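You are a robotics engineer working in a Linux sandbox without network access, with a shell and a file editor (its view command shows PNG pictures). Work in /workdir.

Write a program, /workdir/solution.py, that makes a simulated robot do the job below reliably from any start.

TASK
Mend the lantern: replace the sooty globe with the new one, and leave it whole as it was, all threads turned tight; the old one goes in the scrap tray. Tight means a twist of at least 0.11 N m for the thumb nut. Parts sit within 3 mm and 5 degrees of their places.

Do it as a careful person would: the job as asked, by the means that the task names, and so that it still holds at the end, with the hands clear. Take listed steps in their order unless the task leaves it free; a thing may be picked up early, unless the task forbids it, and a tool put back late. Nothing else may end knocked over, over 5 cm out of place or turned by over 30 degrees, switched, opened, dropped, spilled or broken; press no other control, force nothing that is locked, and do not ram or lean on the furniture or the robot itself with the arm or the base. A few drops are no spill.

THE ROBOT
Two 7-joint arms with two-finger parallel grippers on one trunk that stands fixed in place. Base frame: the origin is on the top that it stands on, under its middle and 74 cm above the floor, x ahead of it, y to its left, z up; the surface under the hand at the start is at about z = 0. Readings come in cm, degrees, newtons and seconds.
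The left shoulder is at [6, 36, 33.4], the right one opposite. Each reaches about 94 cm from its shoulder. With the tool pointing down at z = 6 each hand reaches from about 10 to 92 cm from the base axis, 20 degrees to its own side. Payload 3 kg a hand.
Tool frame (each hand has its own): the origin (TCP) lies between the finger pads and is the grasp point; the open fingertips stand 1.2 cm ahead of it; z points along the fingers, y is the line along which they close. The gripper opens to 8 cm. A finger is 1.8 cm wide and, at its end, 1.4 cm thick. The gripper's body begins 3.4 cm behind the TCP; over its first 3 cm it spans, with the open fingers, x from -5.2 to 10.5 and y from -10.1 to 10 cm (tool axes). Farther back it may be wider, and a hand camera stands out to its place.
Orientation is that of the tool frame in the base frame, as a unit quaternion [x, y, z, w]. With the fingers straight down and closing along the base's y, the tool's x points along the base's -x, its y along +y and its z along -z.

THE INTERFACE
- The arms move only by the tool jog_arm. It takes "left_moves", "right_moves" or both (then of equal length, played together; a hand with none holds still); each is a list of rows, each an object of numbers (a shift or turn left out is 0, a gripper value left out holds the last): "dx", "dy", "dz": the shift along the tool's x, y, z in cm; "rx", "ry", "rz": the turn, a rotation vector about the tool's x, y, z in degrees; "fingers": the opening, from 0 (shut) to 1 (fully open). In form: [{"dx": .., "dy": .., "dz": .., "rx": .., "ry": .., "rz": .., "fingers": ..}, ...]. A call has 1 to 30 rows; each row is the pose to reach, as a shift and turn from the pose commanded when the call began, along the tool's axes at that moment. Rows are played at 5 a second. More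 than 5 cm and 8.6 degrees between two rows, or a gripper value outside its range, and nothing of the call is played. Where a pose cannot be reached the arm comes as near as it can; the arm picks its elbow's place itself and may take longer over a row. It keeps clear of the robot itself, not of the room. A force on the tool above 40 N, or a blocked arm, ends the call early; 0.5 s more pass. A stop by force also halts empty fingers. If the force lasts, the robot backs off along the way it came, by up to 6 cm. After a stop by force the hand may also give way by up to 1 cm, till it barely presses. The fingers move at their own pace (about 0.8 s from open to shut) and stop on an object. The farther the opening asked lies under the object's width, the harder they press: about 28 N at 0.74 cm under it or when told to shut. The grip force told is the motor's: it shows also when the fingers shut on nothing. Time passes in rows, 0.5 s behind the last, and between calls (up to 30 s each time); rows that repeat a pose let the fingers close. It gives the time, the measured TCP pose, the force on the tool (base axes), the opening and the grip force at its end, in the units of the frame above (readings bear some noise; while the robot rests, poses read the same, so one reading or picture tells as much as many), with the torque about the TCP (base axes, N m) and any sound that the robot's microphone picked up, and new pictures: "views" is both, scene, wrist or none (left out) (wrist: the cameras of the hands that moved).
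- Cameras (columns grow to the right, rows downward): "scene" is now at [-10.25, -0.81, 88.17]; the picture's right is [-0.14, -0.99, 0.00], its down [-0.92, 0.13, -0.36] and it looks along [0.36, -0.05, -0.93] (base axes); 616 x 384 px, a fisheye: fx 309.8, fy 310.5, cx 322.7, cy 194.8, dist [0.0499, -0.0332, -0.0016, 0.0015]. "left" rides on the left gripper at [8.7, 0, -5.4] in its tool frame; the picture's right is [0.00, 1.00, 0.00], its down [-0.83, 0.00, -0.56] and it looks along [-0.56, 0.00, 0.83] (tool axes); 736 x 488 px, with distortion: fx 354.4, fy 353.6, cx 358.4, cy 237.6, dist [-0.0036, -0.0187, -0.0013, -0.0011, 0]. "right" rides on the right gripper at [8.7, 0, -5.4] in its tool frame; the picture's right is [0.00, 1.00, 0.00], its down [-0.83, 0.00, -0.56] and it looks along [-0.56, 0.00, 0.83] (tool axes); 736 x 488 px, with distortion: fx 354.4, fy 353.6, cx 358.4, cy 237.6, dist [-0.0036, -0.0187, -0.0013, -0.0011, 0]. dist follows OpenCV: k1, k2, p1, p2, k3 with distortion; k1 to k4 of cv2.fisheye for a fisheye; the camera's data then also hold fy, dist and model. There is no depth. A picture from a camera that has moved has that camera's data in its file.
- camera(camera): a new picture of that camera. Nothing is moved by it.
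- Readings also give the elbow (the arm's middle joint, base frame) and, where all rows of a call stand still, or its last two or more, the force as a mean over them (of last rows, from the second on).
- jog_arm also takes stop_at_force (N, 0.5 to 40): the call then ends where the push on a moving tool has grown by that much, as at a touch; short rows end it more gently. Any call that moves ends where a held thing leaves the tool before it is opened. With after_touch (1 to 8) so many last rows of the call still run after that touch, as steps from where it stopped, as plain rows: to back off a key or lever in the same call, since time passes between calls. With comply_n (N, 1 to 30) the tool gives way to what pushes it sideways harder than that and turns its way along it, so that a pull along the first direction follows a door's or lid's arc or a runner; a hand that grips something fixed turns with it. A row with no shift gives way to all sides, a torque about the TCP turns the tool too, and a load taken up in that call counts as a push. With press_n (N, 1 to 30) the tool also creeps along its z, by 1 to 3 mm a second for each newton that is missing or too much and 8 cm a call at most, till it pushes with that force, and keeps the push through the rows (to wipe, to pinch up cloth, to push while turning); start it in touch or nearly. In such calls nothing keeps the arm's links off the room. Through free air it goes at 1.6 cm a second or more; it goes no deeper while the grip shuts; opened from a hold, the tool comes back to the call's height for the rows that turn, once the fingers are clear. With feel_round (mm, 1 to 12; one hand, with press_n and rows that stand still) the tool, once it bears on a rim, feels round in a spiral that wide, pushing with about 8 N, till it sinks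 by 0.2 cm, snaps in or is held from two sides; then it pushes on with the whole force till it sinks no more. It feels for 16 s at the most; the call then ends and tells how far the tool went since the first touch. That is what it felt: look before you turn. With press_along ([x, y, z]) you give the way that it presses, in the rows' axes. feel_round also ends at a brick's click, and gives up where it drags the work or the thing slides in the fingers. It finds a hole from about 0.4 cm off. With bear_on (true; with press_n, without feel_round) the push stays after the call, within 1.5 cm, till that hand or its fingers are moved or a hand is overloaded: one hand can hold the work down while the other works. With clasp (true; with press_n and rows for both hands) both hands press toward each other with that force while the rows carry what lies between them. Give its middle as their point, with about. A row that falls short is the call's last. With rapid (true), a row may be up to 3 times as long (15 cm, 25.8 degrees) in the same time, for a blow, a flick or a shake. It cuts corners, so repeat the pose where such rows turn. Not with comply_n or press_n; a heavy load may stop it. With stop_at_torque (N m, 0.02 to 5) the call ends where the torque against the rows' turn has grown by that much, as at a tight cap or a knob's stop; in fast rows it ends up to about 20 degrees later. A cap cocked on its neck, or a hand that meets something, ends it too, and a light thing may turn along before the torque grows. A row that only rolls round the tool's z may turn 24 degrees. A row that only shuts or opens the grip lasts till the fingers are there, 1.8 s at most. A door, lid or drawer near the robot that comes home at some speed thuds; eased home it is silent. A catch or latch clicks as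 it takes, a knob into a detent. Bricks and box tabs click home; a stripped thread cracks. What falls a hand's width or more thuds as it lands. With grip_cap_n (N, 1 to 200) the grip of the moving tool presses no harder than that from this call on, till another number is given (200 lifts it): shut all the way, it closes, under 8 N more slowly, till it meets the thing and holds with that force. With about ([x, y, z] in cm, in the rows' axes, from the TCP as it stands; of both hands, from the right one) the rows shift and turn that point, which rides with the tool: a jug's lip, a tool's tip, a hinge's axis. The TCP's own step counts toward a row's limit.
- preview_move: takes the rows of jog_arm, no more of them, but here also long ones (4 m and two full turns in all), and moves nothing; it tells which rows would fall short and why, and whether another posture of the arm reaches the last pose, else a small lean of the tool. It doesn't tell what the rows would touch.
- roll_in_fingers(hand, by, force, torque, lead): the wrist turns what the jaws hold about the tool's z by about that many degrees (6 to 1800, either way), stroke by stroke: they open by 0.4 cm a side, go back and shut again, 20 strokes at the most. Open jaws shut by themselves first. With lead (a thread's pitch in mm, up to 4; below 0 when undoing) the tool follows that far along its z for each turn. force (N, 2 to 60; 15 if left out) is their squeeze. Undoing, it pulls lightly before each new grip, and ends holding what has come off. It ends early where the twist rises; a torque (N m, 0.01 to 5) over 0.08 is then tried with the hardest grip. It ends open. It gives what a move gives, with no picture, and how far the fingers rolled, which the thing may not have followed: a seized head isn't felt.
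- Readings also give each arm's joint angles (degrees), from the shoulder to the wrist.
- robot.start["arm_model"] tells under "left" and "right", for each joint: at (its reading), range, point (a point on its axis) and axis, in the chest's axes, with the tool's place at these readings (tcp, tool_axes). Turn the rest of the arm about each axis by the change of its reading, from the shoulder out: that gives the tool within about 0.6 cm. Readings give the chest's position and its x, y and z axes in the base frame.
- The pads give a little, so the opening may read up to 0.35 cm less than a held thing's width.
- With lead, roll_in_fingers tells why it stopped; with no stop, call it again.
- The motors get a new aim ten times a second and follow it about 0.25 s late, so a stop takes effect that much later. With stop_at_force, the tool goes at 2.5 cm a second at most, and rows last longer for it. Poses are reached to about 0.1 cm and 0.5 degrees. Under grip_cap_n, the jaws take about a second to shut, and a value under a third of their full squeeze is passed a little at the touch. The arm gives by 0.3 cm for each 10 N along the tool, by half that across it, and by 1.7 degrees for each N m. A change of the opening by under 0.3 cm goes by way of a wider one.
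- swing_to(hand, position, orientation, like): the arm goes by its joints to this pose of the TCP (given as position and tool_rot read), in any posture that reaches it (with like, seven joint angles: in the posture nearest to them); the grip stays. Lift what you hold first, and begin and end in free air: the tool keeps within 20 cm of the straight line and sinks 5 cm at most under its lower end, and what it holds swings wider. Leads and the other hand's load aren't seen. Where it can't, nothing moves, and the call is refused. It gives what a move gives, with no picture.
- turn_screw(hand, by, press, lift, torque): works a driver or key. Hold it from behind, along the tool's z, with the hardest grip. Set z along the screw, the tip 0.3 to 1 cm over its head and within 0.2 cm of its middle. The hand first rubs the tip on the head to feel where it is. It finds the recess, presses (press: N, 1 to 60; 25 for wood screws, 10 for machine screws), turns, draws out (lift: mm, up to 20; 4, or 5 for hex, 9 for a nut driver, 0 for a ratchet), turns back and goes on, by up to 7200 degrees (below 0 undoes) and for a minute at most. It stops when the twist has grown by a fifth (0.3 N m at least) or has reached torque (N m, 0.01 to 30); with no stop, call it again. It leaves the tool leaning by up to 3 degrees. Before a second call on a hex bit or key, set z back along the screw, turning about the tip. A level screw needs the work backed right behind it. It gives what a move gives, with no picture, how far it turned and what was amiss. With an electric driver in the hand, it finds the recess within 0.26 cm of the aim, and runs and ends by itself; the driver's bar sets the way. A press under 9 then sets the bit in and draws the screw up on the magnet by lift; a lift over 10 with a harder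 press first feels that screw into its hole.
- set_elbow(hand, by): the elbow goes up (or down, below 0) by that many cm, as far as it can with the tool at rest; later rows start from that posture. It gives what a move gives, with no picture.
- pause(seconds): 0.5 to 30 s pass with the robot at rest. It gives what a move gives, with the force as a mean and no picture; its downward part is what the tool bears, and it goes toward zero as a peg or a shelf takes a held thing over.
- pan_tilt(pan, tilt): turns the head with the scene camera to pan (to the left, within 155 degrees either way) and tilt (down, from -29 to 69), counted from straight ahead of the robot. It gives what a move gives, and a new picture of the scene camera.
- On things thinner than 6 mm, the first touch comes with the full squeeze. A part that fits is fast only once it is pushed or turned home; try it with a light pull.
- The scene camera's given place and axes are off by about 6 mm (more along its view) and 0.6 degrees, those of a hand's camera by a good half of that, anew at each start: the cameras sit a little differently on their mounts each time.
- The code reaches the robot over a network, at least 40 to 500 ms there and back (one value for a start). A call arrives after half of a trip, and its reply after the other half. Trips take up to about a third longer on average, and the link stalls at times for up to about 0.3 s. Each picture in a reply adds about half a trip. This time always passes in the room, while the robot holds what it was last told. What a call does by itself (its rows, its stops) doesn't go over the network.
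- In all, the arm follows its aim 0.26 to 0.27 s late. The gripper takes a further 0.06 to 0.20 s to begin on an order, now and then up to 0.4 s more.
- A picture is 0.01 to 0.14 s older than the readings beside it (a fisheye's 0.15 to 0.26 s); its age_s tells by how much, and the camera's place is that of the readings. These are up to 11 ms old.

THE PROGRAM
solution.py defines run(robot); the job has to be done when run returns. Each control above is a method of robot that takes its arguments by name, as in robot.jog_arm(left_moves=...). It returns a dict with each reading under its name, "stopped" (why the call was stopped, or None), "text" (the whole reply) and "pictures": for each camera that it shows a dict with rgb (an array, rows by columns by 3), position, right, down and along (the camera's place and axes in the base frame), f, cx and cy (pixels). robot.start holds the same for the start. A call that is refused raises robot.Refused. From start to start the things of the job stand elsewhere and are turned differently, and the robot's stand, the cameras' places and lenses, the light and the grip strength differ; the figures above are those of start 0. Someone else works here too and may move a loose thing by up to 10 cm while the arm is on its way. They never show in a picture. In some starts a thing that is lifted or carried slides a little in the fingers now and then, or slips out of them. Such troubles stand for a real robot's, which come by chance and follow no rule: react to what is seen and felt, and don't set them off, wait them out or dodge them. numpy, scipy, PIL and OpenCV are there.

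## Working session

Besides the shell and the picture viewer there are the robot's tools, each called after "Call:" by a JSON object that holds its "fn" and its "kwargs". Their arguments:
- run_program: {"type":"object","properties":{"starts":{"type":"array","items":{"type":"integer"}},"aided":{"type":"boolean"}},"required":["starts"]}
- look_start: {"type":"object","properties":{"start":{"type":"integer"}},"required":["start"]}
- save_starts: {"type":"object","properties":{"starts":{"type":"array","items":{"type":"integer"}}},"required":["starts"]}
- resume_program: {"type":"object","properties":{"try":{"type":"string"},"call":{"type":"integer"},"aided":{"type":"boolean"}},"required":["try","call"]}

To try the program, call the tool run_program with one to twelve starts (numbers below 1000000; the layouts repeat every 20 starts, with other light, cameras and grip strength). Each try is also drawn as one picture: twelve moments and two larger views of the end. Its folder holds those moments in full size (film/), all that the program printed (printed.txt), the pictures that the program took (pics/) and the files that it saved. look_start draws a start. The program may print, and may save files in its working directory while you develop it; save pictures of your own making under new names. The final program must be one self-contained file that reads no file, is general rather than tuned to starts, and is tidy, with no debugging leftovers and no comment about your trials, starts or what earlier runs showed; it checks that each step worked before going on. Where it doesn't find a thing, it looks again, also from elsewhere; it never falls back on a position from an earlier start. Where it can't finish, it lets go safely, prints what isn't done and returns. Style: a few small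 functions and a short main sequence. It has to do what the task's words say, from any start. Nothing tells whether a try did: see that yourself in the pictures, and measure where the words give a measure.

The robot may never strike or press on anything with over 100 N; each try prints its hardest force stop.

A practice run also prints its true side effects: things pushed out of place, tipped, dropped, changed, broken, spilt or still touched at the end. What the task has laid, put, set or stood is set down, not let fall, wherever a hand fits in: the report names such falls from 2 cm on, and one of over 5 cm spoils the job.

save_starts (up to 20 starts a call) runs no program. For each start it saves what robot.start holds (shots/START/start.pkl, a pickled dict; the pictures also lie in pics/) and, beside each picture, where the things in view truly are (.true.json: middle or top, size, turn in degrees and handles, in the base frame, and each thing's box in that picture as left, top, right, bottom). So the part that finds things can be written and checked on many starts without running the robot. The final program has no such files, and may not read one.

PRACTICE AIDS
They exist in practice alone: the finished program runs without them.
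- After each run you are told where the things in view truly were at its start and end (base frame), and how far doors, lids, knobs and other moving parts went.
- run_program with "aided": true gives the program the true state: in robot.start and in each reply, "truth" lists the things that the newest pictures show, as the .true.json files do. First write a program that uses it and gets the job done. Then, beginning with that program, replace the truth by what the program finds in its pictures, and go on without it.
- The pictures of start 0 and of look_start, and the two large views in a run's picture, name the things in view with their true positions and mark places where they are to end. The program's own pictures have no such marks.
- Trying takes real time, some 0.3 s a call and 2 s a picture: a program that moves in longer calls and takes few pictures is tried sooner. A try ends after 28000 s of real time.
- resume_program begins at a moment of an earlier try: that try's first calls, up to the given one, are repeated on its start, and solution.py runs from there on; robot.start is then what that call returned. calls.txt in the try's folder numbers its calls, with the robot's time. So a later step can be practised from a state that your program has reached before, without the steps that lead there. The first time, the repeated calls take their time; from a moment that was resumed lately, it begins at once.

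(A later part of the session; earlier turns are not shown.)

```bash
cd /workdir/dev; sed -n 1,290p p5_job.py
```

```text
# ---------------------------------------------------------------- getting there

HOVER = 22.7


def lookouts(bench):
    """Views of the table, from ever other places."""
    for arm in bench.arms:
        if arm.mount.any() and not arm.parked:
            arm.rise()
            yield arm.view()
        arm.park()
    for pan, tilt in ((0, 66), (25, 62), (-25, 62)):
        bench.robot.pan_tilt(pan=pan, tilt=tilt)
        view = View(bench.robot.camera(camera="scene")["pictures"]["scene"])
        bench.overview = bench.overview or view
        yield view
    for arm in bench.arms:
        for x, y in ((42, 14), (26, 0), (46, 34), (26, -16)):
            place = at((x, y * arm.chain.side), TRAVEL)
            for _, heading, joints in arm.chain.postures(place, Way(35), bench.solids())[:1]:
                if arm.swing(place, tool_axes(heading, 35), joints):
                    yield arm.view()
        arm.park()


def find(bench, *names):
    """Find those of the things whose places aren't known."""
    names = ("leaflet", "lantern", "tray") + names
    views = lookouts(bench)
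    while missing := [name for name in names if name not in bench.place]:
        view = next(views, None)
        if view is None:
            raise LookupError(f"the {missing[0]} can't be found")
        for name in dict.fromkeys(names):
            if name != "leaflet" or view.picture["model"] == "fisheye" or name in missing:
                bench.sight(view, name)


def options(bench, ways, stations):
    """The arms and ways with room at the first station (thing, place of the TCP); those roomy at all come first."""
    ranked = []
    for arm in bench.arms:
        for way in ways:
            rooms = [bench.room(arm, way, thing, place) for thing, place in stations]
            if rooms[0] > NO_ROOM:
                merit = min(rooms) + rooms[0] / 10 + min(way.favour, 2 * rooms[0]) + 0.5 * (not arm.parked)
                ranked.append((merit - 2 * arm.balks.count(way.lean), arm, way))
    return [option[1:] for option in sorted(ranked, key=lambda option: -option[0])]


def carry_over(bench, arm, thing, station):
    """Carry the held part straight over the station, just above the lantern's top, if there is room for that."""
    start, end = at(arm.aim[0], HOVER + arm.grip), at(station, HOVER + arm.grip)

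    def path(spin):
        down = way_down(station, arm.way, arm.heading() + spin, end[2])
        twist = spin_between(arm.aim[1], down[0][1])
        return [(start + k * (end - start), arm.aim[1] @ turn(twist, k), 8) for k in np.arange(8) / 8] + down

    spins = np.arange(-120.0, 121, 15)
    room, _ = arm.chain.follow(np.tile(arm.joints, (len(spins), 1)), path(spins), bench.solids(thing))
    best = np.argmax(np.minimum(room, 3) - np.abs(spins) / 90)
    poses = path(spins[best])
    return room[best] > 1.5 and arm.can_follow(poses) and arm.glide(start) and arm.glide(end, poses[8][1])


def go_over(bench, arm, thing, station):
    """Go high over the station, in a posture that reaches straight down to it, if any does."""
    for other in bench.arms:
        if other is not arm:
            other.park()
    if arm.load and carry_over(bench, arm, thing, station):
        return True
    arm.rise()
    for _, heading, joints in arm.chain.postures(station, arm.way, bench.solids(thing)):
        path = way_down(station, arm.way, heading)
        if arm.swing(*path[0][:2], joints) and arm.can_follow(path):
            return True
    return False


def approach(bench, arm, thing, offset, heights, back=0.0):
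    """Come down toward the point at an offset from a thing, and follow the thing if it has been moved.

    The hand looks from each of the heights, and from so far back.
    """
    for _ in range(3):
        planned = bench.place[thing]
        if not go_over(bench, arm, thing, planned + offset):
            raise NoWay(f"the {arm.name} arm finds no way down to the {thing}")
        for height in heights:
            behind = back * turn(UP, arm.heading())[:, 0]
            arm.glide(at(bench.place[thing] + offset + behind, min(height, arm.aim[0][2])))
            bench.observe(arm, thing)
            if np.linalg.norm(bench.place[thing] - planned) > 3:
                break
        else:
            return
    raise Setback(f"the {thing} doesn't stay in its place")


def fit_mount(bench, views, names, reaches):
    """Fit the camera's mount, and the lantern's place, to views of these parts of it; tells whether they agree."""
    things = [(name, upright(bench.place[name]), SEATED if name == "nut" else STANDING) for name in names]
    poses, seen = fit(views, things, reaches, mount_spread=0.4)
    bench.note("lantern", at(poses[0], 0))
    return all(share >= LEAST_SEEN[name] for name, share in zip(names, seen))


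def calibrate(bench, arm):
    """Find how the hand's camera sits on its mount, from views of the whole lantern at several heights and rolls."""
    arm.way = Way(0 if bench.room(arm, Way(0), "lantern", at(bench.place["lantern"], 21)) > 0 else 45)
    approach(bench, arm, "lantern", UP * 21, [TRAVEL])
    views, axes = [], arm.aim[1]
    sense = 1 if arm.roll_room(1) > arm.roll_room(-1) else -1
    for roll, height in ((0, TRAVEL), (25, 30), (50, 27), (0, 24.5)):
        arm.move(at(bench.place["lantern"], height), axes @ turn(UP, sense * roll))
        views.append(arm.view())
        if len(views) == 1:
            pose, _ = pinpoint(views[0], "hood", grid(bench.place["hood"], 3, 0.1), STANDING)
            bench.note("lantern", at(pose, 0))
        fit_mount(bench, views, ("hood", "nut"), (24, 12, 6, 3))
    if not fit_mount(bench, views, ("lantern", "hood", "nut"), (6, 4, 3)):
        raise Setback("the views of the lantern don't agree")
    arm.mount = views[0].mount


def usual_ways(name, spin=False):
    return [Way(lean, PARTS[name].opening, spin=spin, favour=-lean / 30) for lean in PARTS[name].leans]


def free_spots(bench, arm):
    """Places for the held part on the bare table, well away from everything; the best first.

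    The arm reaches them, if possible with ease, and then so does the one that can bring the part to the lantern.
    """
    part = PARTS[arm.load]
    on_lantern = "lantern", bench.place["lantern"] + UP * (part.seat + part.grip)
    users = [(arm, arm.way)] + options(bench, usual_ways(arm.load), [on_lantern])[:1]
    spots = grid((38, 5, 0), 33, 3)
    gaps = distance(spots + UP, bench.solids() + FIXED)
    merit = np.minimum(gaps, 12) - 0.05 * np.linalg.norm(spots - bench.place["lantern"], axis=1)
    for other in bench.arms:
        reach = np.linalg.norm(spots[:, :2] - other.chain.points[0, :2], axis=1)
        merit -= (0.4 if other in dict(users) else 0.1) * np.maximum(np.abs(reach - 47) - 14, 0)
    spots = [spots[i] for i in np.argsort(-merit)
             if abs(spots[i, 0] - 38) <= 18 and gaps[i] > part.radius + 3 and bench.is_bare_table(spots[i])]
    for count, least, needed in ((60, 2, users), (None, 0.5, users[:1])):
        for spot in spots[:count]:
            if all(bench.room(user, way, None, spot + UP * arm.grip) > least for user, way in needed):
                yield spot


# ---------------------------------------------------------------- handling the parts

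LOWEST_GRIP, PALM = 1.7, 3.1
LEAN_DOWN, LEAN_UP = -33, 52


def grip_offset(bench, name):
    """From a part's place to the point where it is gripped."""
    part, tilt = PARTS[name], bench.tilt[name]
    if not tilt:
        return UP * part.grip
    point = UP * middle_height(name, tilt) + tipped(tilt, bench.heading[name])[:, 2] * (part.waist - part.height / 2)
    return at(point, max(point[2], LOWEST_GRIP))


def reach_for(bench, name, ways, goals=()):
    """Bring an open hand close over a part by one of the ways; gives its arm, or None if there is no room."""
    offset = grip_offset(bench, name)
    station = bench.place[name] + offset
    for arm, arm.way in options(bench, ways, [(name, station), *goals]):
        arm.open(8)
        with suppress(NoWay):
            approach(bench, arm, name, offset, np.linspace(TRAVEL, station[2] + 4.5, 2 if station[2] > 10 else 3))
            return arm
    return None


def close_in(arm, point, axes=None):
    """Narrow the fingers and lower them round the part at the point."""
    if arm.way.opening < 8:
        arm.open(arm.way.opening)
    arm.rock(arm.way.rock)
    arm.move(point + UP * 3, axes)
    arm.move(point, step=0.4, stop_at_force=4)


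def lift(bench, arm, name):
    """Draw the gripped part straight up till it is free of the lantern or the table."""
    clear = 21.2 - bench.place[name][2] if name in bench.mounted() else 1.0
    place, start = bench.place.pop(name), arm.aim[0]
    arm.load, arm.grip, arm.way = name, start[2] - place[2], Way(*arm.way[:3])
    if not arm.glide(start + UP * clear, step=0.4, stop_at_force=2.5):
        arm.glide(start, step=0.2, stop_at_force=4)
        arm.load, bench.place[name] = None, place
        raise Setback(f"the {name} doesn't come free")


def let_go(bench, arm, place):
    name = arm.load
    arm.open(arm.way.opening)
    bench.place[name], bench.tilt[name] = place, 0
    arm.move(arm.aim[0] + UP * 5, step=1.5)
    arm.rock(-arm.way.rock)
    bench.observe(arm, name)


def set_down(bench, arm, spot):
    """Lower the held part till it touches down on the spot, and let go."""
    level = spot + UP * arm.grip
    arm.move(level + UP * 4)
    arm.rock(arm.way.rock)
    arm.glide(at(level, max(level[2] - 0.8, LOWEST_GRIP - 0.1)), step=0.17, stop_at_force=2.5)
    if arm.position[2] > level[2] + 2:
        raise Setback(f"the {arm.load} meets something on its way down")
    let_go(bench, arm, spot)


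def set_aside(bench, arm):
    for spot in free_spots(bench, arm):
        if go_over(bench, arm, None, spot + UP * arm.grip):
            return set_down(bench, arm, spot)
    raise Setback("there is no free place on the table")


def rescue_ways(bench, name):
    """The ways to get at a part anyhow; favoured are those from which the hand can then tip it upright."""
    part, tilt = PARTS[name], bench.tilt[name]
    opening = min(2 * part.radius + 2, 8) if tilt else part.opening
    tops = bench.heading[name] + np.array([0, 180] if "globe" in name else [0]) if tilt % 180 else None
    askew = np.add.outer(tops[0] + [0, 180], [0, -12, 12, -24, 24]).ravel() if tilt % 180 and name != "nut" else None
    ways = [Way(lean, opening, 0, askew) for lean in (0, 25, 50)]
    for lean, rock, favour in ((50, 0, 5), (0, -28, 5), (35, 0, 4), (0, -16, 4)) if tilt else ():
        ways.append(Way(lean, opening, rock, None if tops is None else tops + 180 * (rock < 0), favour=favour))
    return ways


def plan_tipping(arm, axis, middle):
    """Choose a way down that tips the held part well toward upright, if there is one.

    axis and middle are the part's own, the latter counted from the TCP.
    """
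    name, opening = arm.load, arm.way.opening
    for way in (Way(LEAN_UP, opening), Way(0, opening, LEAN_DOWN)):
        tipping = tool_axes(arm.heading(), way.lean + way.rock) @ arm.aim[1].T
        cosine = abs(tipping[2] @ axis) if "globe" in name else tipping[2] @ axis
        if np.arccos(axis[2]) - np.arccos(cosine) > np.radians(55):
            arm.way = way
            arm.grip = max(extent(name, PARTS[name].height / 2, -cosine) - tipping[2] @ middle, LOWEST_GRIP)


def put_right(bench, name):
    """Move a part that is hemmed in or has fallen over to a free spot, and tip it toward upright on the way."""
    tilt, heading = bench.tilt[name], bench.heading.get(name)
    arm = reach_for(bench, name, rescue_ways(bench, name))
    if not arm:
        raise Setback(f"no hand has room to get at the {name}")
    if name == "nut" and tilt == 180:  # seen from straight above, its two ends look alike
        bench.tilt[name] = bench.tilt[name] or tilt
    half = 90 if "globe" in name else 180
    swerve = 0 if arm.way.headings is None else (bench.heading[name] - heading + half) % (2 * half) - half
    if bench.tilt[name] != tilt or abs(swerve) > 12:
        return
    axis, middle = tipped(tilt, bench.heading[name])[:, 2], bench.place[name] + UP * middle_height(name, tilt)
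    axes = tool_axes(arm.heading() + swerve, arm.way.lean + arm.way.rock)
    past_palm = max(extent(name, PARTS[name].waist, -axis @ axes[:, 2]) - PALM, 0)
    point = bench.place[name] + grip_offset(bench, name) + (-past_palm * axes[:, 2] if tilt else 0.3 * UP)
    close_in(arm, point, axes)
    arm.close_on(name, fallen=tilt > 0)
    lift(bench, arm, name)
    plan_tipping(arm, axis, middle - point)
    set_aside(bench, arm)


def fetch(bench, name, goal=None, spin=False):
    """Bring open fingers round a part that is to go to the goal, once it stands upright with room round it."""
    part = PARTS[name]
    for _ in range(8):
        if not bench.tilt[name]:
            level = part.grip + (part.seat if goal == "lantern" else TRAY_FLOOR)
            goals = [(goal, at(bench.place[goal], level))] if goal else []
            arm = reach_for(bench, name, usual_ways(name, spin), goals)
            if arm and not bench.tilt[name]:
                close_in(arm, bench.place[name] + UP * part.grip)
                return arm
```

```bash
cd /workdir/dev; sed -n 290,540p p5_job.py; cat tail.py; cat x4.py
```

```text
                return arm
        if name in bench.mounted():
            break
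        put_right(bench, name)
    raise Setback(f"no hand gets the {name} upright between its fingers")


def pose_in_hand(arm):
    """Look at the held part; gives the tool axes that set it upright and its foot's offset from the TCP then."""
    name, across = arm.load, arm.axes[:, 1]
    ahead, grip = np.cross(across, UP), PARTS[name].grip
    places = arm.position - UP * grip + grid((0, 0, 0), 1.2, 0.1) @ np.array([ahead, UP, across])
    slides = [upright(0.3 * ahead), upright(0.3 * UP), upright(0.1 * across)]
    pivots = [np.r_[np.radians(k) * grip * np.cross(UP, axis), k * axis[:2]] for k, axis in ((5, across), (0.3, ahead))]
    pose, seen = pinpoint(arm.view(), name, places, np.array(slides + pivots * (len(SHAPES[name]) > 1)).T)
    if seen < LEAST_SEEN[name]:
        raise Setback(f"the {name} doesn't show upright between the fingers")
    level = tilt_of(pose).T
    return level @ arm.axes, level @ (pose[:3] - arm.position)


def measure_axis(bench, arm):
    """Fix the lantern's axis from two sides, with the tool pointing down."""
    quarter = 90 if arm.roll_room(1) > arm.roll_room(-1) else -90
    views = [arm.view()]
    arm.roll(quarter)
    views.append(arm.view())
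    arm.roll(-quarter)
    (pose,), (seen,) = fit(views, [("lantern", upright(bench.place["lantern"]), STANDING)])
    if seen < LEAST_SEEN["lantern"]:
        raise Setback("the lantern doesn't show clearly")
    bench.note("lantern", pose[:3])


def thread_on(bench, arm):
    """Get the held part past the edge that it can catch on; gives its foot's offset from the TCP.

    Where it catches, it is lifted and tried again a hair to the side.
    """
    part = PARTS[arm.load]
    for tries in (3, 8, 16):
        arm.move(at(bench.place["lantern"], HOVER + part.grip), step=1)
        axes, offset = pose_in_hand(arm)
        for k in range(tries):
            aim = bench.place["lantern"] - offset + 0.035 * np.sqrt(k) * turn(UP, 137.5 * k)[:, 0]
            if k == 0:
                arm.move(aim + UP * (HOVER - 1), axes)
            arm.move(aim + UP * (part.catch + 0.3), step=0.4, stop_at_force=4)
            if arm.glide(aim + UP * (part.catch - part.sink), step=0.1, stop_at_force=2):
                return offset
    raise Setback(f"the {arm.load} doesn't go onto the lantern")


def seat(bench, arm):
    """Lower the held part into its place on the lantern, and let go."""
    name, part = arm.load, PARTS[arm.load]
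    approach(bench, arm, "lantern", UP * (part.seat + part.grip), [TRAVEL, HOVER + part.grip])
    if arm.way.lean == 0:
        measure_axis(bench, arm)
    offset = thread_on(bench, arm)
    rest, aim = THREAD_START if name == "nut" else part.seat, arm.aim[0] + offset
    if any(arm.glide(at(aim, min(aim[2], rest + 0.4)) - offset, step=0.25, stop_at_force=4) for _ in range(3)):
        arm.glide(at(aim, rest - 0.5) - offset, step=0.08, stop_at_force=3)
    if abs(arm.position[2] + offset[2] - rest) > 0.3:
        raise Setback(f"the {name} doesn't sink home")
    let_go(bench, arm, at(bench.place["lantern"], rest))


# ---------------------------------------------------------------- the thumb nut

THREAD_START = 19.9
TIGHT = 0.16


def regrip_nut(bench, arm, sense):
    """Wind the open hand back for a stroke in that sense, centre it on the nut and grip; gives the nut's height."""
    arm.bear_down(0)
    arm.open(4.2)
    arm.roll(-sense * arm.roll_room(-sense))
    pose, seen = pinpoint(arm.view(), "nut", grid(bench.place["nut"], 0.6, 0.1), SEATED)
    if seen < LEAST_SEEN["nut"]:
        del bench.place["nut"]
        raise Setback("the nut isn't between the fingers")
    bench.note("lantern", at(pose, 0))
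    bench.note("nut", pose[:3])
    arm.move(pose[:3] + UP * PARTS["nut"].grip, tool_axes(arm.heading()))
    arm.close_on("nut")
    return pose[2]


def unscrew(bench, arm):
    """Turn the nut till it rises no more. Bearing down on it keeps the lantern from turning along."""
    last = None
    for _ in range(16):
        height = regrip_nut(bench, arm, -1)
        if last is None:
            for _ in range(6):
                arm.bear_down(14)
                arm.roll(-7, step=3)
        elif height > THREAD_START - 0.08 and height - last < 0.04:
            return
        arm.bear_down(10)
        arm.roll(-arm.roll_room(-1))
        last = height
    raise Setback("the nut doesn't come off its thread")


def run_down(bench, arm):
    """Turn the nut down its thread, slowly near its seat, till the twist rises there."""
    for _ in range(16):
        near = regrip_nut(bench, arm, 1) < PARTS["nut"].seat + 0.13
        while arm.roll_room(1) > 25:
            arm.bear_down(9)
            stroke, step = (130, 6) if near else (360, 22)
            if not arm.roll(min(arm.roll_room(1) - 15, stroke), step, stop_at_torque=0.09):
                break
        if near and arm.stopped:
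            return
    raise Setback("the nut doesn't run down to its seat")


def snug_up(bench, arm):
    """Turn on by small steps till the twist holds at TIGHT; grip anew before the fingers slide onto the hood."""
    for force in (12, 12, 13, 14, 15, 16, 17):
        lowest = regrip_nut(bench, arm, 1) + PARTS["nut"].grip - 0.3
        twists = [0.0]
        while len(twists) < 20 and arm.position[2] > lowest:
            arm.bear_down(force + 3 * (max(twists) > 0.12))
            arm.roll(3, step=2)
            twists.append(arm.moment[2])
            if np.mean(twists[-2:]) > TIGHT:
                return arm.bear_down(0)
    raise Setback("the nut doesn't get tight")


# ---------------------------------------------------------------- the job

def look_over(bench, _):
    for arm in bench.arms:
        if not arm.mount.any():
            calibrate(bench, arm)


def take_off(bench, name):
    """Take the nut or the hood off the lantern and set it on the table."""
    if name in bench.mounted():
        arm = fetch(bench, name, spin=name == "nut")
        if name == "nut":
            unscrew(bench, arm)
        else:
            arm.close_on(name)
        lift(bench, arm, name)
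        set_aside(bench, arm)


def scrap(bench, name):
    arm = fetch(bench, name, "tray")
    arm.close_on(name)
    lift(bench, arm, name)
    approach(bench, arm, "tray", UP * (TRAY_FLOOR + arm.grip), [TRAVEL], back=10)
    arm.move(at(bench.place["tray"], arm.aim[0][2]))
    set_down(bench, arm, at(bench.place["tray"], TRAY_FLOOR))
    arm.rise()
    bench.observe(arm, "tray")
    if not bench.in_tray(bench.place[name]):
        raise Setback(f"the {name} isn't in the tray")


def put_on(bench, name):
    arm = fetch(bench, name, "lantern")
    arm.close_on(name)
    lift(bench, arm, name)
    seat(bench, arm)


def tighten(bench, name):
    if name not in bench.mounted():
        put_on(bench, name)
    arm = fetch(bench, name, spin=True)
    run_down(bench, arm)
    snug_up(bench, arm)
    arm.load = name
    let_go(bench, arm, bench.place[name])
    if abs(bench.place[name][2] - PARTS[name].seat) > 0.15:
        raise Setback("the nut has bound short of its seat")


def free_hands(bench):
    """Put down what is held, open the fingers and lift the hands clear."""
    for arm in bench.arms:
        if arm.load:
            set_aside(bench, arm)
        if not arm.parked:
            arm.open(8)
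            arm.rise()


def carry_out(bench, step, name):
    """Do a step; after a setback free the hands, look for what is lost and try again."""
    for _ in range(12):
        try:
            free_hands(bench)
            find(bench, name)
            return step(bench, name)
        except Setback as reason:
            print(f"Setback: {reason}.")
    raise LookupError("it went wrong too often")


def withdraw(bench):
    """Leave the hands empty and clear; what can't be set aside is lowered where it is till it touches."""
    for _ in range(2):
        with suppress(Setback):
            free_hands(bench)
    for arm in bench.arms:
        if arm.load:
            arm.load = None
            arm.glide(at(arm.aim[0], arm.grip), step=0.3, stop_at_force=3)
            arm.open(8)
        arm.park()


STEPS = [
    ("look the lantern over", look_over, "lantern"),
    ("take the thumb nut off", take_off, "nut"),
    ("take the hood off", take_off, "hood"),
    ("put the sooty globe in the scrap tray", scrap, "sooty globe"),
    ("set the new globe in", put_on, "new globe"),
    ("put the hood back", put_on, "hood"),
    ("screw the thumb nut tight", tighten, "nut"),
]


def run(robot):
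    bench, done = Bench(robot), 0
    try:
        find(bench)
        for name in ("sooty globe", "hood", "nut"):
            bench.note(name, at(bench.place["lantern"], PARTS[name].seat))
        find(bench, "new globe")
        for _, step, name in STEPS:
            carry_out(bench, step, name)
            done += 1
        print("The lantern is mended.")
    except LookupError as reason:
        print(f"Giving up, as {reason}. Not done: {', '.join(words for words, _, _ in STEPS[done:])}.")
    withdraw(bench)


# ======== dev logging
import pickle as _pk, sys as _sys, time as _time
np.set_printoptions(suppress=True, precision=2, linewidth=250)
_NAMES = {'lantern': 'gas lantern', 'nut': 'thumb nut', 'tray': 'scrap tray'}
_LOG = dict(views=[], events=[], moves=[]); _STATE = dict(clock=0, truth={}, calls=0)
import builtins as _bi
_LINES = []
def print(*a):
    _LINES.append(' '.join(map(str, a)))
    if _LINES[-1].startswith(('Setback', 'Giving', 'The lantern', 'END', '!')): _bi.print(_LINES[-1])
class _Robot:
    def __init__(self, r): self._r = r; self.start = r.start; self.Refused = r.Refused
    def __getattr__(self, k):
        def call(**kw):
            _STATE['calls'] += 1
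            try: rep = getattr(self._r, k)(**kw)
            except self.Refused as e:
                print('   refused', k, e); raise
            _STATE['clock'] = rep.get('clock', _STATE['clock'])
            if rep.get('pictures') and k == 'camera':
                T = {}
                for o in rep.get('truth') or []: T.setdefault(o['name'], o)
                _STATE['truth'] = T
                for pic in rep['pictures'].values():
                    pic['id'] = len(_LOG['views']); pic['call'] = _STATE['calls']; pic['truth'] = T; pic['camera'] = kw['camera']
                    q = dict(pic); q['rgb'] = cv2.imencode('.png', pic['rgb'])[1]; _LOG['views'].append(q)
            elif k in ('jog_arm', 'swing_to'):
                n = kw.get('hand') or ('left' if 'left_moves' in kw else 'right')
                f = _sys._getframe(1); names = []
                while f and len(names) < 4:
                    if f.f_code.co_name not in ('jog', 'glide', 'move', '<module>', 'carry_out', 'run', '_run', '<genexpr>', '_run_code'): names.append(f.f_code.co_name)
                    f = f.f_back
                x = [l for l in rep['text'].split('\n') if not l.startswith(('left_', 'right_', 'chest', 'head pan', 'clock')) and 'joints allow' not in l]
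                g = lambda key: np.array(rep[f'{n}_{key}'])
                _LOG['moves'].append((_STATE['calls'], n, k, names[:2], g('joint angles'), g('position'), g('tool_rot'), kw))
                if any('leant' in l or 'blocked' in l or 'passed its limit' in l for l in x): print('! contact', _STATE['calls'], names[:2], g('position'), [l[:60] for l in x if 'so far' not in l])
                x = [l for l in x if 'so far' not in l]
                print(f"{_STATE['calls']:3d} {rep['clock']:6.1f} {n[0]} {'<'.join(names[:2]):24s} p{g('position')} F{g('force')} Mz{g('moment')[2]} w{g('width')} g{g('grasp_force')} q7 {g('joint angles')[6]:.0f}", ' | '.join(x)[:160])
            elif k == 'preview_move' and not rep['text'].startswith('every'): print('   preview', rep['text'][:200])
            return rep
        return call
def _true(view, name):
    o = view.picture.get('truth', {}).get(_NAMES.get(name, name))
    if not o: return None
    if 'foot_top_z' not in o: return np.array([*o['top'][:2], 0])
    return np.array([*o['centre'][:2], o['centre'][2] - o['size'][2] / 2])
_fit = fit
def fit(views, things, *a, **kw):
    m0 = views[0].mount.copy()
    poses, seen = _fit(views, things, *a, **kw)
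    _LOG['events'].append(('fit', [v.picture['id'] for v in views], m0, things, (a, kw), poses, seen, _sys._getframe(2).f_code.co_name))
    for t, p, s in zip(things, poses, seen):
        tr = _true(views[-1], t[0]); o = views[-1].picture['truth'].get(_NAMES.get(t[0], t[0]), {})
        print(f"        fit {_sys._getframe(2).f_code.co_name} v{[v.picture['id'] for v in views]} {t[0]} {p} seen {s:.2f}", '' if tr is None else f"err {p[:3] - tr} tilt {o.get('tilt')} yaw {o.get('yaw')}")
    if kw: print('        mount', views[0].mount)
    return poses, seen
_sight, _scan_round, _scan_panel = Bench.sight, scan_round, scan_panel
def scan_round(*a):
    s = _scan_round(*a); _STATE['score'] = s.max(); return s
def scan_panel(*a):
    s = _scan_panel(*a); _STATE['score'] = s[0].max(); return s
def _sight2(self, view, name):
    before = ({k: v.copy() for k, v in self.place.items()}, dict(self.heading))
    ok = _sight(self, view, name); tr = _true(view, name)
    _LOG['events'].append(('sight', view.picture['id'], view.mount.copy(), name, before, ok, self.place.get(name), _STATE['score']))
    print(f"      sight v{view.picture['id']} call {view.picture['call']} {name} {ok} score {_STATE['score']:.2f} {self.place.get(name)} lie {self.tilt.get(name)} {self.heading.get(name)}", '' if tr is None else f"true {tr} tilt {view.picture['truth'][_NAMES.get(name, name)].get('tilt')}")
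    return ok
Bench.sight = _sight2
_options = options
def options(bench, ways, stations):
    out = _options(bench, ways, stations)
    print('   options', stations[0][0], [(a.name, w.lean, w.rock) for a, w in out], [round(bench.room(*out[0], t, p), 1) for t, p in stations] if out else '')
    return out
_match = match_silhouette
def match_silhouette(*a):
    m = _match(*a); print(f'        match {a[1]} {m[0]:.2f}', *m[1:]); return m
_snug = snug_up
def snug_up(bench, arm):
    def truth():
        T = arm.view().picture['truth']
        if T:
            l, n = T['gas lantern'], T['thumb nut']
            print('     TRUTH', l['centre'], l['yaw'], 'nut', n['centre'], n['yaw'], 'rel', (n['yaw'] - l['yaw'] + 180) % 360 - 180)
    truth(); ok = _snug(bench, arm); truth()
    return ok
_run = run
def run(robot):
    t0 = _time.time()
    try: _LOG['model'] = {k: robot.start[k] for k in ('arm_model', 'chest position')}; _run(_Robot(robot))
    finally:
        _pk.dump(_LOG, open('log.pkl', 'wb')); print('END clock', _STATE['clock'], 'calls', _STATE['calls'], 'views', len(_LOG['views']), 'cpu', round(_time.process_time()))
        open('log.txt', 'w').write('\n'.join(_LINES) + '\n')

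_dropped = set(); _thread_on = thread_on
def thread_on(bench, arm):
    name = arm.load
    if name not in _dropped:
        _dropped.add(name)
        rng = np.random.default_rng(int(abs(bench.place['lantern'][0]) * 1000) + len(_dropped))
        off = rng.choice([0, 0, 0, 1, 2, 4]) * turn(UP, rng.uniform(0, 360))[:, 0]
        arm.move(at(bench.place['lantern'] + off, HOVER + PARTS[name].grip)); arm.open(8); arm.rise()
        T = arm.view().picture['truth']; t = T.get(_NAMES.get(name, name), {}); l = T.get('gas lantern', {})
        print('! dropped', name, 'off', np.linalg.norm(off).round(), '->', t.get('centre'), t.get('tilt'), 'lantern', l.get('centre'))
        raise Setback('dropped')
    return _thread_on(bench, arm)
```

```bash
cd /workdir; grep -n "mount\|fit_mount" runs/025_start51/log.txt | cut -c1-200 | head -40; echo; grep -n "lantern" runs/025_start51/log.txt | grep "fit " | grep -v fit_mount | cut -c1-170 | head -60
```

```text
17:        mount [-0.02 -0.03 -0.06 -0.01  0.02  0.02]
21:        mount [-0.13  0.5   0.33 -0.19 -0.02 -0.04]
25:        mount [-0.2   0.35  0.3  -0.41  0.16 -0.44]
29:        mount [-0.35  0.4   0.33 -0.39  0.64 -0.69]
33:        mount [-0.41  0.4   0.34 -0.38  0.86 -1.03]
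43:        mount [-0.01 -0.04 -0.01 -0.06  0.05  0.04]
47:        mount [ 0.    0.19  0.15 -0.18  0.18  0.13]
51:        mount [-0.    0.35  0.19  0.03  0.03 -0.01]
55:        mount [-0.04  0.23  0.16 -0.22  0.26  0.02]
59:        mount [-0.07  0.23  0.16 -0.22  0.34 -0.11]
1018:868 1446.0 l roll<run_down            p[31.74 10.46 21.07] F[-0.3 -0.3 -0.4] Mz0.02 w2.45 g40.9 q7 72 stopped in row 3 (left hand): the torque grew by the amount asked; the commanded pose is now 

30:        fit calibrate v[3, 4, 5, 6] lantern [30.73 10.11  0.    0.    0.  ] seen 0.25 err [ 0.03  0.01 -0.05] tilt 0 yaw -18.0
56:        fit calibrate v[8, 9, 10, 11] lantern [30.68 10.16  0.    0.    0.  ] seen 0.25 err [-0.02  0.06 -0.05] tilt 0 yaw -18.0
66:        fit examine v[12] lantern [30.69 10.17  0.    0.    0.  ] seen 0.22 err [-0.01  0.07 -0.05] tilt 0 yaw -18.0
71:        fit examine v[13] lantern [30.68 10.2   0.    0.    0.  ] seen 0.27 err [-0.02  0.1  -0.05] tilt 0 yaw -18.0
187:        fit examine v[25] lantern [30.89 10.5   0.    0.    0.  ] seen 0.23 err [-0.01  0.   -0.05] tilt 0 yaw -12.0
192:        fit examine v[26] lantern [30.9  10.56  0.    0.    0.  ] seen 0.28 err [ 0.    0.06 -0.05] tilt 0 yaw -12.0
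216:        fit examine v[28] lantern [30.76 10.54  0.    0.    0.  ] seen 1.00 err [-0.14  0.04 -0.05] tilt 0 yaw -12.0
221:        fit examine v[29] lantern [30.86 10.56  0.    0.    0.  ] seen 0.51 err [-0.04  0.06 -0.05] tilt 0 yaw -12.0
267:        fit examine v[36] lantern [30.65 10.87  0.    0.    0.  ] seen 1.00 err [-0.25  0.37 -0.05] tilt 0 yaw -12.0
270:        fit examine v[37] lantern [30.65 10.9   0.    0.    0.  ] seen 0.68 err [-0.25  0.4  -0.05] tilt 0 yaw -12.0
278:        fit examine v[39] lantern [30.54 11.02  0.    0.    0.  ] seen 1.00 err [-0.36  0.52 -0.05] tilt 0 yaw -12.0
287:        fit examine v[40] lantern [31.36 10.87  0.    0.    0.  ] seen 0.81 err [ 0.46  0.37 -0.05] tilt 0 yaw -12.0
292:        fit examine v[41] lantern [31.17 10.66  0.    0.    0.  ] seen 0.49 err [ 0.27  0.16 -0.05] tilt 0 yaw -12.0
303:        fit examine v[42] lantern [31.28 10.76  0.    0.    0.  ] seen 0.49 err [ 0.38  0.26 -0.05] tilt 0 yaw -12.0
306:        fit examine v[43] lantern [31.26 10.75  0.    0.    0.  ] seen 0.49 err [ 0.36  0.25 -0.05] tilt 0 yaw -12.0
406:        fit examine v[51] lantern [31.11 10.89  0.    0.    0.  ] seen 0.51 err [ 0.21  0.39 -0.05] tilt 0 yaw -12.0
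409:        fit examine v[52] lantern [31.1  10.88  0.    0.    0.  ] seen 0.52 err [ 0.2   0.38 -0.05] tilt 0 yaw -12.0
508:        fit examine v[60] lantern [31.52 10.99  0.    0.    0.  ] seen 0.20 err [ 0.52  0.49 -0.05] tilt 0 yaw -12.0
532:        fit examine v[64] lantern [31.11 10.93  0.    0.    0.  ] seen 0.48 err [ 0.11  0.43 -0.05] tilt 0 yaw -12.0
535:        fit examine v[65] lantern [31.12 10.96  0.    0.    0.  ] seen 0.51 err [ 0.12  0.46 -0.05] tilt 0 yaw -12.0
635:        fit examine v[73] lantern [31.14 11.02  0.    0.    0.  ] seen 0.50 err [ 0.14  0.42 -0.05] tilt 0 yaw -12.0
638:        fit examine v[74] lantern [31.15 10.99  0.    0.    0.  ] seen 0.50 err [ 0.15  0.39 -0.05] tilt 0 yaw -12.0
707:        fit examine v[78] lantern [31.22 11.05  0.    0.    0.  ] seen 0.49 err [ 0.12  0.25 -0.05] tilt 0 yaw -12.0
733:        fit examine v[82] lantern [31.07 10.75  0.    0.    0.  ] seen 0.29 err [-0.03 -0.05 -0.05] tilt 0 yaw -12.0
736:        fit examine v[83] lantern [31.08 10.75  0.    0.    0.  ] seen 0.27 err [-0.02 -0.05 -0.05] tilt 0 yaw -12.0
740:        fit seat v[84, 85] lantern [31.06 10.76  0.    0.    0.  ] seen 0.26 err [-0.04 -0.04 -0.05] tilt 0 yaw -12.0
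747:        fit examine v[87] lantern [31.05 10.74  0.    0.    0.  ] seen 0.23 err [-0.05 -0.06 -0.05] tilt 0 yaw -12.0
756:        fit examine v[88] lantern [31.07 10.74  0.    0.    0.  ] seen 0.22 err [-0.03 -0.06 -0.05] tilt 0 yaw -12.0
761:        fit examine v[89] lantern [31.09 10.72  0.    0.    0.  ] seen 0.25 err [-0.01 -0.08 -0.05] tilt 0 yaw -12.0
773:        fit examine v[90] lantern [31.15 10.78  0.    0.    0.  ] seen 0.26 err [ 0.05 -0.02 -0.05] tilt 0 yaw -12.0
776:        fit examine v[91] lantern [31.14 10.78  0.    0.    0.  ] seen 0.26 err [ 0.04 -0.02 -0.05] tilt 0 yaw -12.0
780:        fit seat v[92, 93] lantern [31.15 10.78  0.    0.    0.  ] seen 0.27 err [ 0.05 -0.02 -0.05] tilt 0 yaw -12.0
792:        fit examine v[95] lantern [31.13 10.82  0.    0.    0.  ] seen 0.25 err [ 0.03  0.02 -0.05] tilt 0 yaw -12.0
819:        fit examine v[99] lantern [31.09 10.83  0.    0.    0.  ] seen 0.27 err [-0.01  0.03 -0.05] tilt 0 yaw -12.0
822:        fit examine v[100] lantern [31.09 10.84  0.    0.    0.  ] seen 0.28 err [-0.01  0.04 -0.05] tilt 0 yaw -12.0
826:        fit seat v[101, 102] lantern [31.08 10.85  0.    0.    0.  ] seen 0.28 err [-0.02  0.05 -0.05] tilt 0 yaw -12.0
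833:        fit examine v[104] lantern [31.1  10.84  0.    0.    0.  ] seen 0.22 err [ 0.    0.04 -0.05] tilt 0 yaw -12.0
859:        fit examine v[108] lantern [31.5  10.91  0.    0.    0.  ] seen 0.18 err [ 0.4   0.11 -0.05] tilt 0 yaw -12.0
884:        fit examine v[112] lantern [31.15 10.77  0.    0.    0.  ] seen 0.27 err [ 0.05 -0.03 -0.05] tilt 0 yaw -12.0
887:        fit examine v[113] lantern [31.17 10.81  0.    0.    0.  ] seen 0.29 err [ 0.07  0.01 -0.05] tilt 0 yaw -12.0
891:        fit seat v[114, 115] lantern [31.14 10.78  0.    0.    0.  ] seen 0.28 err [ 0.04 -0.02 -0.05] tilt 0 yaw -12.0
910:        fit examine v[118] lantern [31.04 10.81  0.    0.    0.  ] seen 0.25 err [ 0.04  0.01 -0.05] tilt 0 yaw -12.0
919:        fit examine v[119] lantern [31.02 10.81  0.    0.    0.  ] seen 0.23 err [ 0.02  0.01 -0.05] tilt 0 yaw -12.0
924:        fit examine v[120] lantern [31.05 10.79  0.    0.    0.  ] seen 0.27 err [ 0.05 -0.01 -0.05] tilt 0 yaw -12.0
1039:        fit examine v[133] lantern [31.68 10.28  0.    0.    0.  ] seen 0.26 err [ 0.08 -0.02 -0.05] tilt 0 yaw -26.0
```

```bash
cd /workdir; ls /tmp/*.py; cat /tmp/ovl2.py; cat /tmp/vw.py; cat /tmp/seq.py; cat /tmp/ed.py
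```

```text
/tmp/core12.py
/tmp/crop.py
/tmp/drops.py
/tmp/ed.py
/tmp/lie.py
/tmp/mc.py
/tmp/mc2.py
/tmp/mc3.py
/tmp/ovl2.py
/tmp/pol.py
/tmp/seq.py
/tmp/slide.py
/tmp/snug.py
/tmp/t.py
/tmp/t1.py
/tmp/t2.py
/tmp/t3.py
/tmp/vw.py
/tmp/yaw.py
import pickle,sys,cv2,numpy as np
sys.path.insert(0,'dev')
from core import *
N={'nut':'thumb nut'}
tiles=[]
for spec in sys.argv[2:]:
    d,name,ids=spec.split(':'); L=pickle.load(open(f'runs/{d}/log.pkl','rb'))
    mounts={}
    for e in L['events']:
        if e[0]=='sight' and e[2].any(): mounts[L['views'][e[1]]['camera']]=e[2]
    for i in map(int,ids.split(',')):
        v=dict(L['views'][i]); v['rgb']=cv2.imdecode(v['rgb'],1); t=v['truth'][N.get(name,name)]
        V=View(v,mounts.get(v['camera'],np.zeros(6))); c=np.array(t['centre'])
        tl=(0,)+BODIES[name].tilts; tilt=tl[int(np.argmin(np.abs(np.array(tl)-t['tilt'])))]
        sc,p,_,h=match_silhouette(V,name,at(c,0),tilt)
        u=V.project(c); r=max(t['size'])*0.8*v['f']/np.linalg.norm(c-V.eye)+4
        M=np.array([[150/r,0,150-u[0]*150/r],[0,150/r,150-u[1]*150/r]])
        im=cv2.warpAffine(v['rgb'][...,::-1].copy(),M,(300,300),flags=cv2.INTER_CUBIC)
        sh=cv2.warpAffine(V.tone@SHAPES[name][0].colour,M,(300,300),flags=cv2.INTER_CUBIC)
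        sh=cv2.cvtColor(np.uint8(np.clip((sh-np.median(sh))*50+60,0,255)),cv2.COLOR_GRAY2BGR)
        prof=np.array(BODIES[name].profile)
        rings=prof[:,None,:1]*turn(UP,range(0,360,6))[:,:,0]+(prof[:,None,1:]-prof[-1,1]/2)*UP
        px=V.project(p+UP*middle_height(name,tilt)+rings@tipped(tilt,h).T)@M[:,:2].T+M[:,2]
        for x in (im,sh):
            for ring in px: cv2.polylines(x,[np.int32(ring*16)],True,(0,255,0),1,cv2.LINE_AA,4)
        cv2.putText(im,f"v{i} t{t['tilt']} s{sc:.2f} h{h:.0f}",(2,14),0,0.5,(255,0,0),1); tiles+= [im,sh]
while len(tiles)%6: tiles.append(0*tiles[0])
cv2.imwrite(sys.argv[1],np.vstack([np.hstack(tiles[k:k+6]) for k in range(0,len(tiles),6)]))
import pickle,sys,cv2,numpy as np
d=sys.argv[1]; ids=[int(x) for x in sys.argv[3:]]
L=pickle.load(open(d+'/log.pkl','rb'))
ims=[]
for i in ids:
    v=L['views'][i]; im=cv2.imdecode(v['rgb'],1)[...,::-1].copy()
    im=cv2.resize(im,(736,488)); cv2.putText(im,f"v{i} {v['camera']}",(5,20),0,0.7,(0,0,255),2); ims.append(im)
while len(ims)%2: ims.append(0*ims[0])
cv2.imwrite(sys.argv[2],np.vstack([np.hstack(ims[k:k+2]) for k in range(0,len(ims),2)]))
import pickle,sys,cv2,numpy as np
sys.path.insert(0,'dev')
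from core import *
np.set_printoptions(suppress=True,precision=2,linewidth=200)
for d in sys.argv[1:]:
    L=pickle.load(open(d+'/log.pkl','rb')); tilt,head,last=0,0,None; out=[]
    for e in L['events']:
        if e[0]!='sight' or e[3]!='nut' or not e[2].any(): continue
        v=dict(L['views'][e[1]]); t=v['truth'].get('thumb nut')
        if not t or t['centre'][2]>6 or t['tilt']!=90: continue
        v['rgb']=cv2.imdecode(v['rgb'],1); V=View(v,e[2]); c=np.array(t['centre'])
        if last is None or np.linalg.norm(c-last)>0.5: tilt=0; out.append('\n  NEW')
        last=c
        P=grid(at(c,0)+[0.2,0.1,0],8,0.35); p=P[scan_round(V,'nut',P,0.35).argmax()]
        r=examine(V,'nut',p,tilt,head)
        if r: 
            _,tilt,head=r; flip=match_silhouette(V,'nut',p,90,[head+180])[0]; own=match_silhouette(V,'nut',p,90,[head])[0]
            out.append(f"d{np.linalg.norm(c-V.eye):.0f}:{tilt}/{head:.0f}({own-flip:.2f})")
        else: out.append('None')
    print(d,' '.join(out))
def sub(f,a,b):
    f='/workdir/dev/'+f
    s=open(f).read(); assert s.count(a)==1,(f,a,s.count(a)); open(f,'w').write(s.replace(a,b))
```

```bash
cd /workdir; sed -n 8,34p runs/025_start51/log.txt | cut -c1-190; sed -n 284,310p runs/025_start51/log.txt | cut -c1-190; python3 /tmp/vw.py runs/025_start51 /tmp/a.png 3 4 5 6 41 42
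```

```text
      sight v1 call 6 tray True score 1.00 [ 20. -14.   0.] lie None 60 true [ 21.1 -13.1   0. ] tilt None
      sight v1 call 6 new globe True score 0.89 [27.4 27.   0. ] lie 0 None true [27.8 27.4  0. ] tilt 0
  7   26.6 l swing<go_over            p[31.59 10.18 36.04] F[-0.2  0.1 -0.1] Mz-0.01 w7.96 g0.1 q7 -50 
  9   27.7 l approach<calibrate       p[31.6  10.19 36.04] F[ 0.  -0.1  0. ] Mz-0.02 w7.96 g0.0 q7 -50 
      sight v2 call 10 lantern True score 0.59 [31.  10.2  0. ] lie 0 None true [30.7  10.1   0.05] tilt 0
 11   29.0 l calibrate<look_over      p[30.93 10.18 35.95] F[ 0.9 -0.3 -0.1] Mz0.0 w7.96 g0.1 q7 -50 
        fit calibrate v[3] hood [30.96 10.8  16.1   0.    0.  ] seen 0.78 err [0.26 0.7  0.  ] tilt 0 yaw -18.0
        fit calibrate v[3] hood [30.95 10.84 16.1   0.    0.  ] seen 0.77 err [0.25 0.74 0.  ] tilt 0 yaw -18.0
        fit calibrate v[3] nut [30.98 10.7  19.11  0.    0.  ] seen 0.64 err [ 0.28  0.6  -0.24] tilt 0 yaw -18.0
        mount [-0.02 -0.03 -0.06 -0.01  0.02  0.02]
 13   31.1 l calibrate<look_over      p[30.9  10.93 30.  ] F[-0.3  0.1  0.1] Mz0.02 w7.96 g0.0 q7 -28 
        fit calibrate v[3, 4] hood [30.75 10.12 16.1   0.    0.  ] seen 0.73 err [0.05 0.02 0.  ] tilt 0 yaw -18.0
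        fit calibrate v[3, 4] nut [30.79 10.05 19.24  0.    0.  ] seen 0.66 err [ 0.09 -0.05 -0.11] tilt 0 yaw -18.0
        mount [-0.13  0.5   0.33 -0.19 -0.02 -0.04]
 15   33.1 l calibrate<look_over      p[30.92 10.27 27.06] F[0.3 0.8 0.6] Mz-0.01 w7.96 g0.0 q7 -5 
        fit calibrate v[3, 4, 5] hood [30.7  10.17 16.1   0.    0.  ] seen 0.72 err [0.   0.07 0.  ] tilt 0 yaw -18.0
        fit calibrate v[3, 4, 5] nut [30.75 10.16 19.29  0.    0.  ] seen 0.70 err [ 0.05  0.06 -0.06] tilt 0 yaw -18.0
        mount [-0.2   0.35  0.3  -0.41  0.16 -0.44]
 17   36.1 l calibrate<look_over      p[30.69 10.05 24.38] F[ 0.  -0.3  0.5] Mz0.0 w7.96 g0.0 q7 -50 
        fit calibrate v[3, 4, 5, 6] hood [30.73 10.12 16.1   0.    0.  ] seen 0.68 err [0.03 0.02 0.  ] tilt 0 yaw -18.0
        fit calibrate v[3, 4, 5, 6] nut [30.74 10.12 19.33  0.    0.  ] seen 0.71 err [ 0.04  0.02 -0.02] tilt 0 yaw -18.0
        mount [-0.35  0.4   0.33 -0.39  0.64 -0.69]
        fit calibrate v[3, 4, 5, 6] lantern [30.73 10.11  0.    0.    0.  ] seen 0.25 err [ 0.03  0.01 -0.05] tilt 0 yaw -18.0
        fit calibrate v[3, 4, 5, 6] hood [30.73 10.12 16.1   0.    0.  ] seen 0.69 err [0.03 0.02 0.  ] tilt 0 yaw -18.0
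        fit calibrate v[3, 4, 5, 6] nut [30.74 10.12 19.33  0.    0.  ] seen 0.72 err [ 0.04  0.02 -0.02] tilt 0 yaw -18.0
        mount [-0.41  0.4   0.34 -0.38  0.86 -1.03]
 19   39.4 l rise<park                p[30.52 10.13 36.22] F[ 0.5 -0.5 -1. ] Mz0.02 w7.96 g0.1 q7 -50 
223  386.1 l open<reach_for           p[30.57 10.97 35.86] F[ 0.3 -0.8  0.8] Mz0.03 w7.99 g0.0 q7 44 
224  388.4 l swing<go_over            p[30.72 10.8  35.98] F[-0.4  0.2  0.1] Mz-0.02 w7.99 g0.1 q7 -0 
226  389.5 l approach<reach_for       p[30.71 10.81 35.98] F[0.  0.3 0. ] Mz0.02 w7.99 g0.1 q7 -0 
        fit examine v[40] lantern [31.36 10.87  0.    0.    0.  ] seen 0.81 err [ 0.46  0.37 -0.05] tilt 0 yaw -12.0
      sight v40 call 227 lantern True score 0.61 [31.36 10.87  0.  ] lie 0 0.0 true [30.9  10.5   0.05] tilt 0
        fit examine v[40] new globe [30.96 10.89 11.47  0.    0.  ] seen 0.65 err [0.06 0.39 1.07] tilt 0 yaw 116.0
      sight v40 call 227 new globe True score 0.94 [30.96 10.89 11.47] lie 0 0.0 true [30.9 10.5 10.4] tilt 0
228  391.9 l approach<reach_for       p[30.9  10.87 20.26] F[-0.3  0.   0.7] Mz0.0 w7.99 g0.0 q7 0 
        fit examine v[41] lantern [31.17 10.66  0.    0.    0.  ] seen 0.49 err [ 0.27  0.16 -0.05] tilt 0 yaw -12.0
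      sight v41 call 229 lantern True score 0.48 [31.17 10.66  0.  ] lie 0 0.0 true [30.9  10.5   0.05] tilt 0
        fit examine v[41] new globe [30.99 10.54 10.41  0.    0.  ] seen 0.56 err [0.09 0.04 0.01] tilt 0 yaw 116.0
      sight v41 call 229 new globe True score 0.97 [30.99 10.54 10.41] lie 0 0.0 true [30.9 10.5 10.4] tilt 0
230  393.2 l close_in<fetch           p[30.83 10.53 18.59] F[0.6 0.6 0.4] Mz0.04 w7.99 g0.1 q7 1 
231  395.7 l close_in<fetch           p[30.99 10.55 15.67] F[0.  0.1 1.1] Mz0.01 w7.99 g0.1 q7 1 
232  398.5 l close_on<put_on          p[30.99 10.53 15.66] F[ 0.5 -0.4 -0.2] Mz-0.01 w5.54 g12.2 q7 1 
233  404.7 l lift<put_on              p[31.05 10.66 26.37] F[ 0.9  0.9 -0.7] Mz-0.02 w5.54 g12.8 q7 0 
235  405.9 l carry_over<go_over       p[31.17 10.64 27.86] F[ 0.  -0.3 -0.4] Mz0.01 w5.54 g12.3 q7 -0 
236  407.0 l carry_over<go_over       p[31.27 10.76 27.95] F[ 0.1 -0.9 -0.7] Mz0.0 w5.54 g12.2 q7 -0 
237  408.0 l approach<seat            p[31.14 10.65 27.9 ] F[-0.2  0.  -0.6] Mz-0.03 w5.54 g12.4 q7 -0 
        fit examine v[42] lantern [31.28 10.76  0.    0.    0.  ] seen 0.49 err [ 0.38  0.26 -0.05] tilt 0 yaw -12.0
      sight v42 call 238 lantern True score 0.43 [31.28 10.76  0.  ] lie 0 0.0 true [30.9  10.5   0.05] tilt 0
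239  409.3 l approach<seat            p[31.22 10.77 27.98] F[ 0.5  0.  -0.9] Mz-0.02 w5.54 g12.3 q7 -0 
        fit examine v[43] lantern [31.26 10.75  0.    0.    0.  ] seen 0.49 err [ 0.36  0.25 -0.05] tilt 0 yaw -12.0
      sight v43 call 240 lantern True score 0.43 [31.26 10.75  0.  ] lie 0 0.0 true [30.9  10.5   0.05] tilt 0
241  410.6 l thread_on<thread_on      p[31.33 10.76 27.94] F[ 0.2 -0.6 -0.8] Mz0.02 w5.54 g11.8 q7 -0 
        fit pose_in_hand v[44] new globe [31.45 10.79 22.64  0.51 -0.57] seen 0.56 err [ 0.15 -0.01 -0.06] tilt 0 yaw 117.0
243  411.9 l thread_on<thread_on      p[31.25 10.74 27.01] F[-0.9 -0.2 -0.7] Mz0.04 w5.54 g12.7 q7 -1 
```

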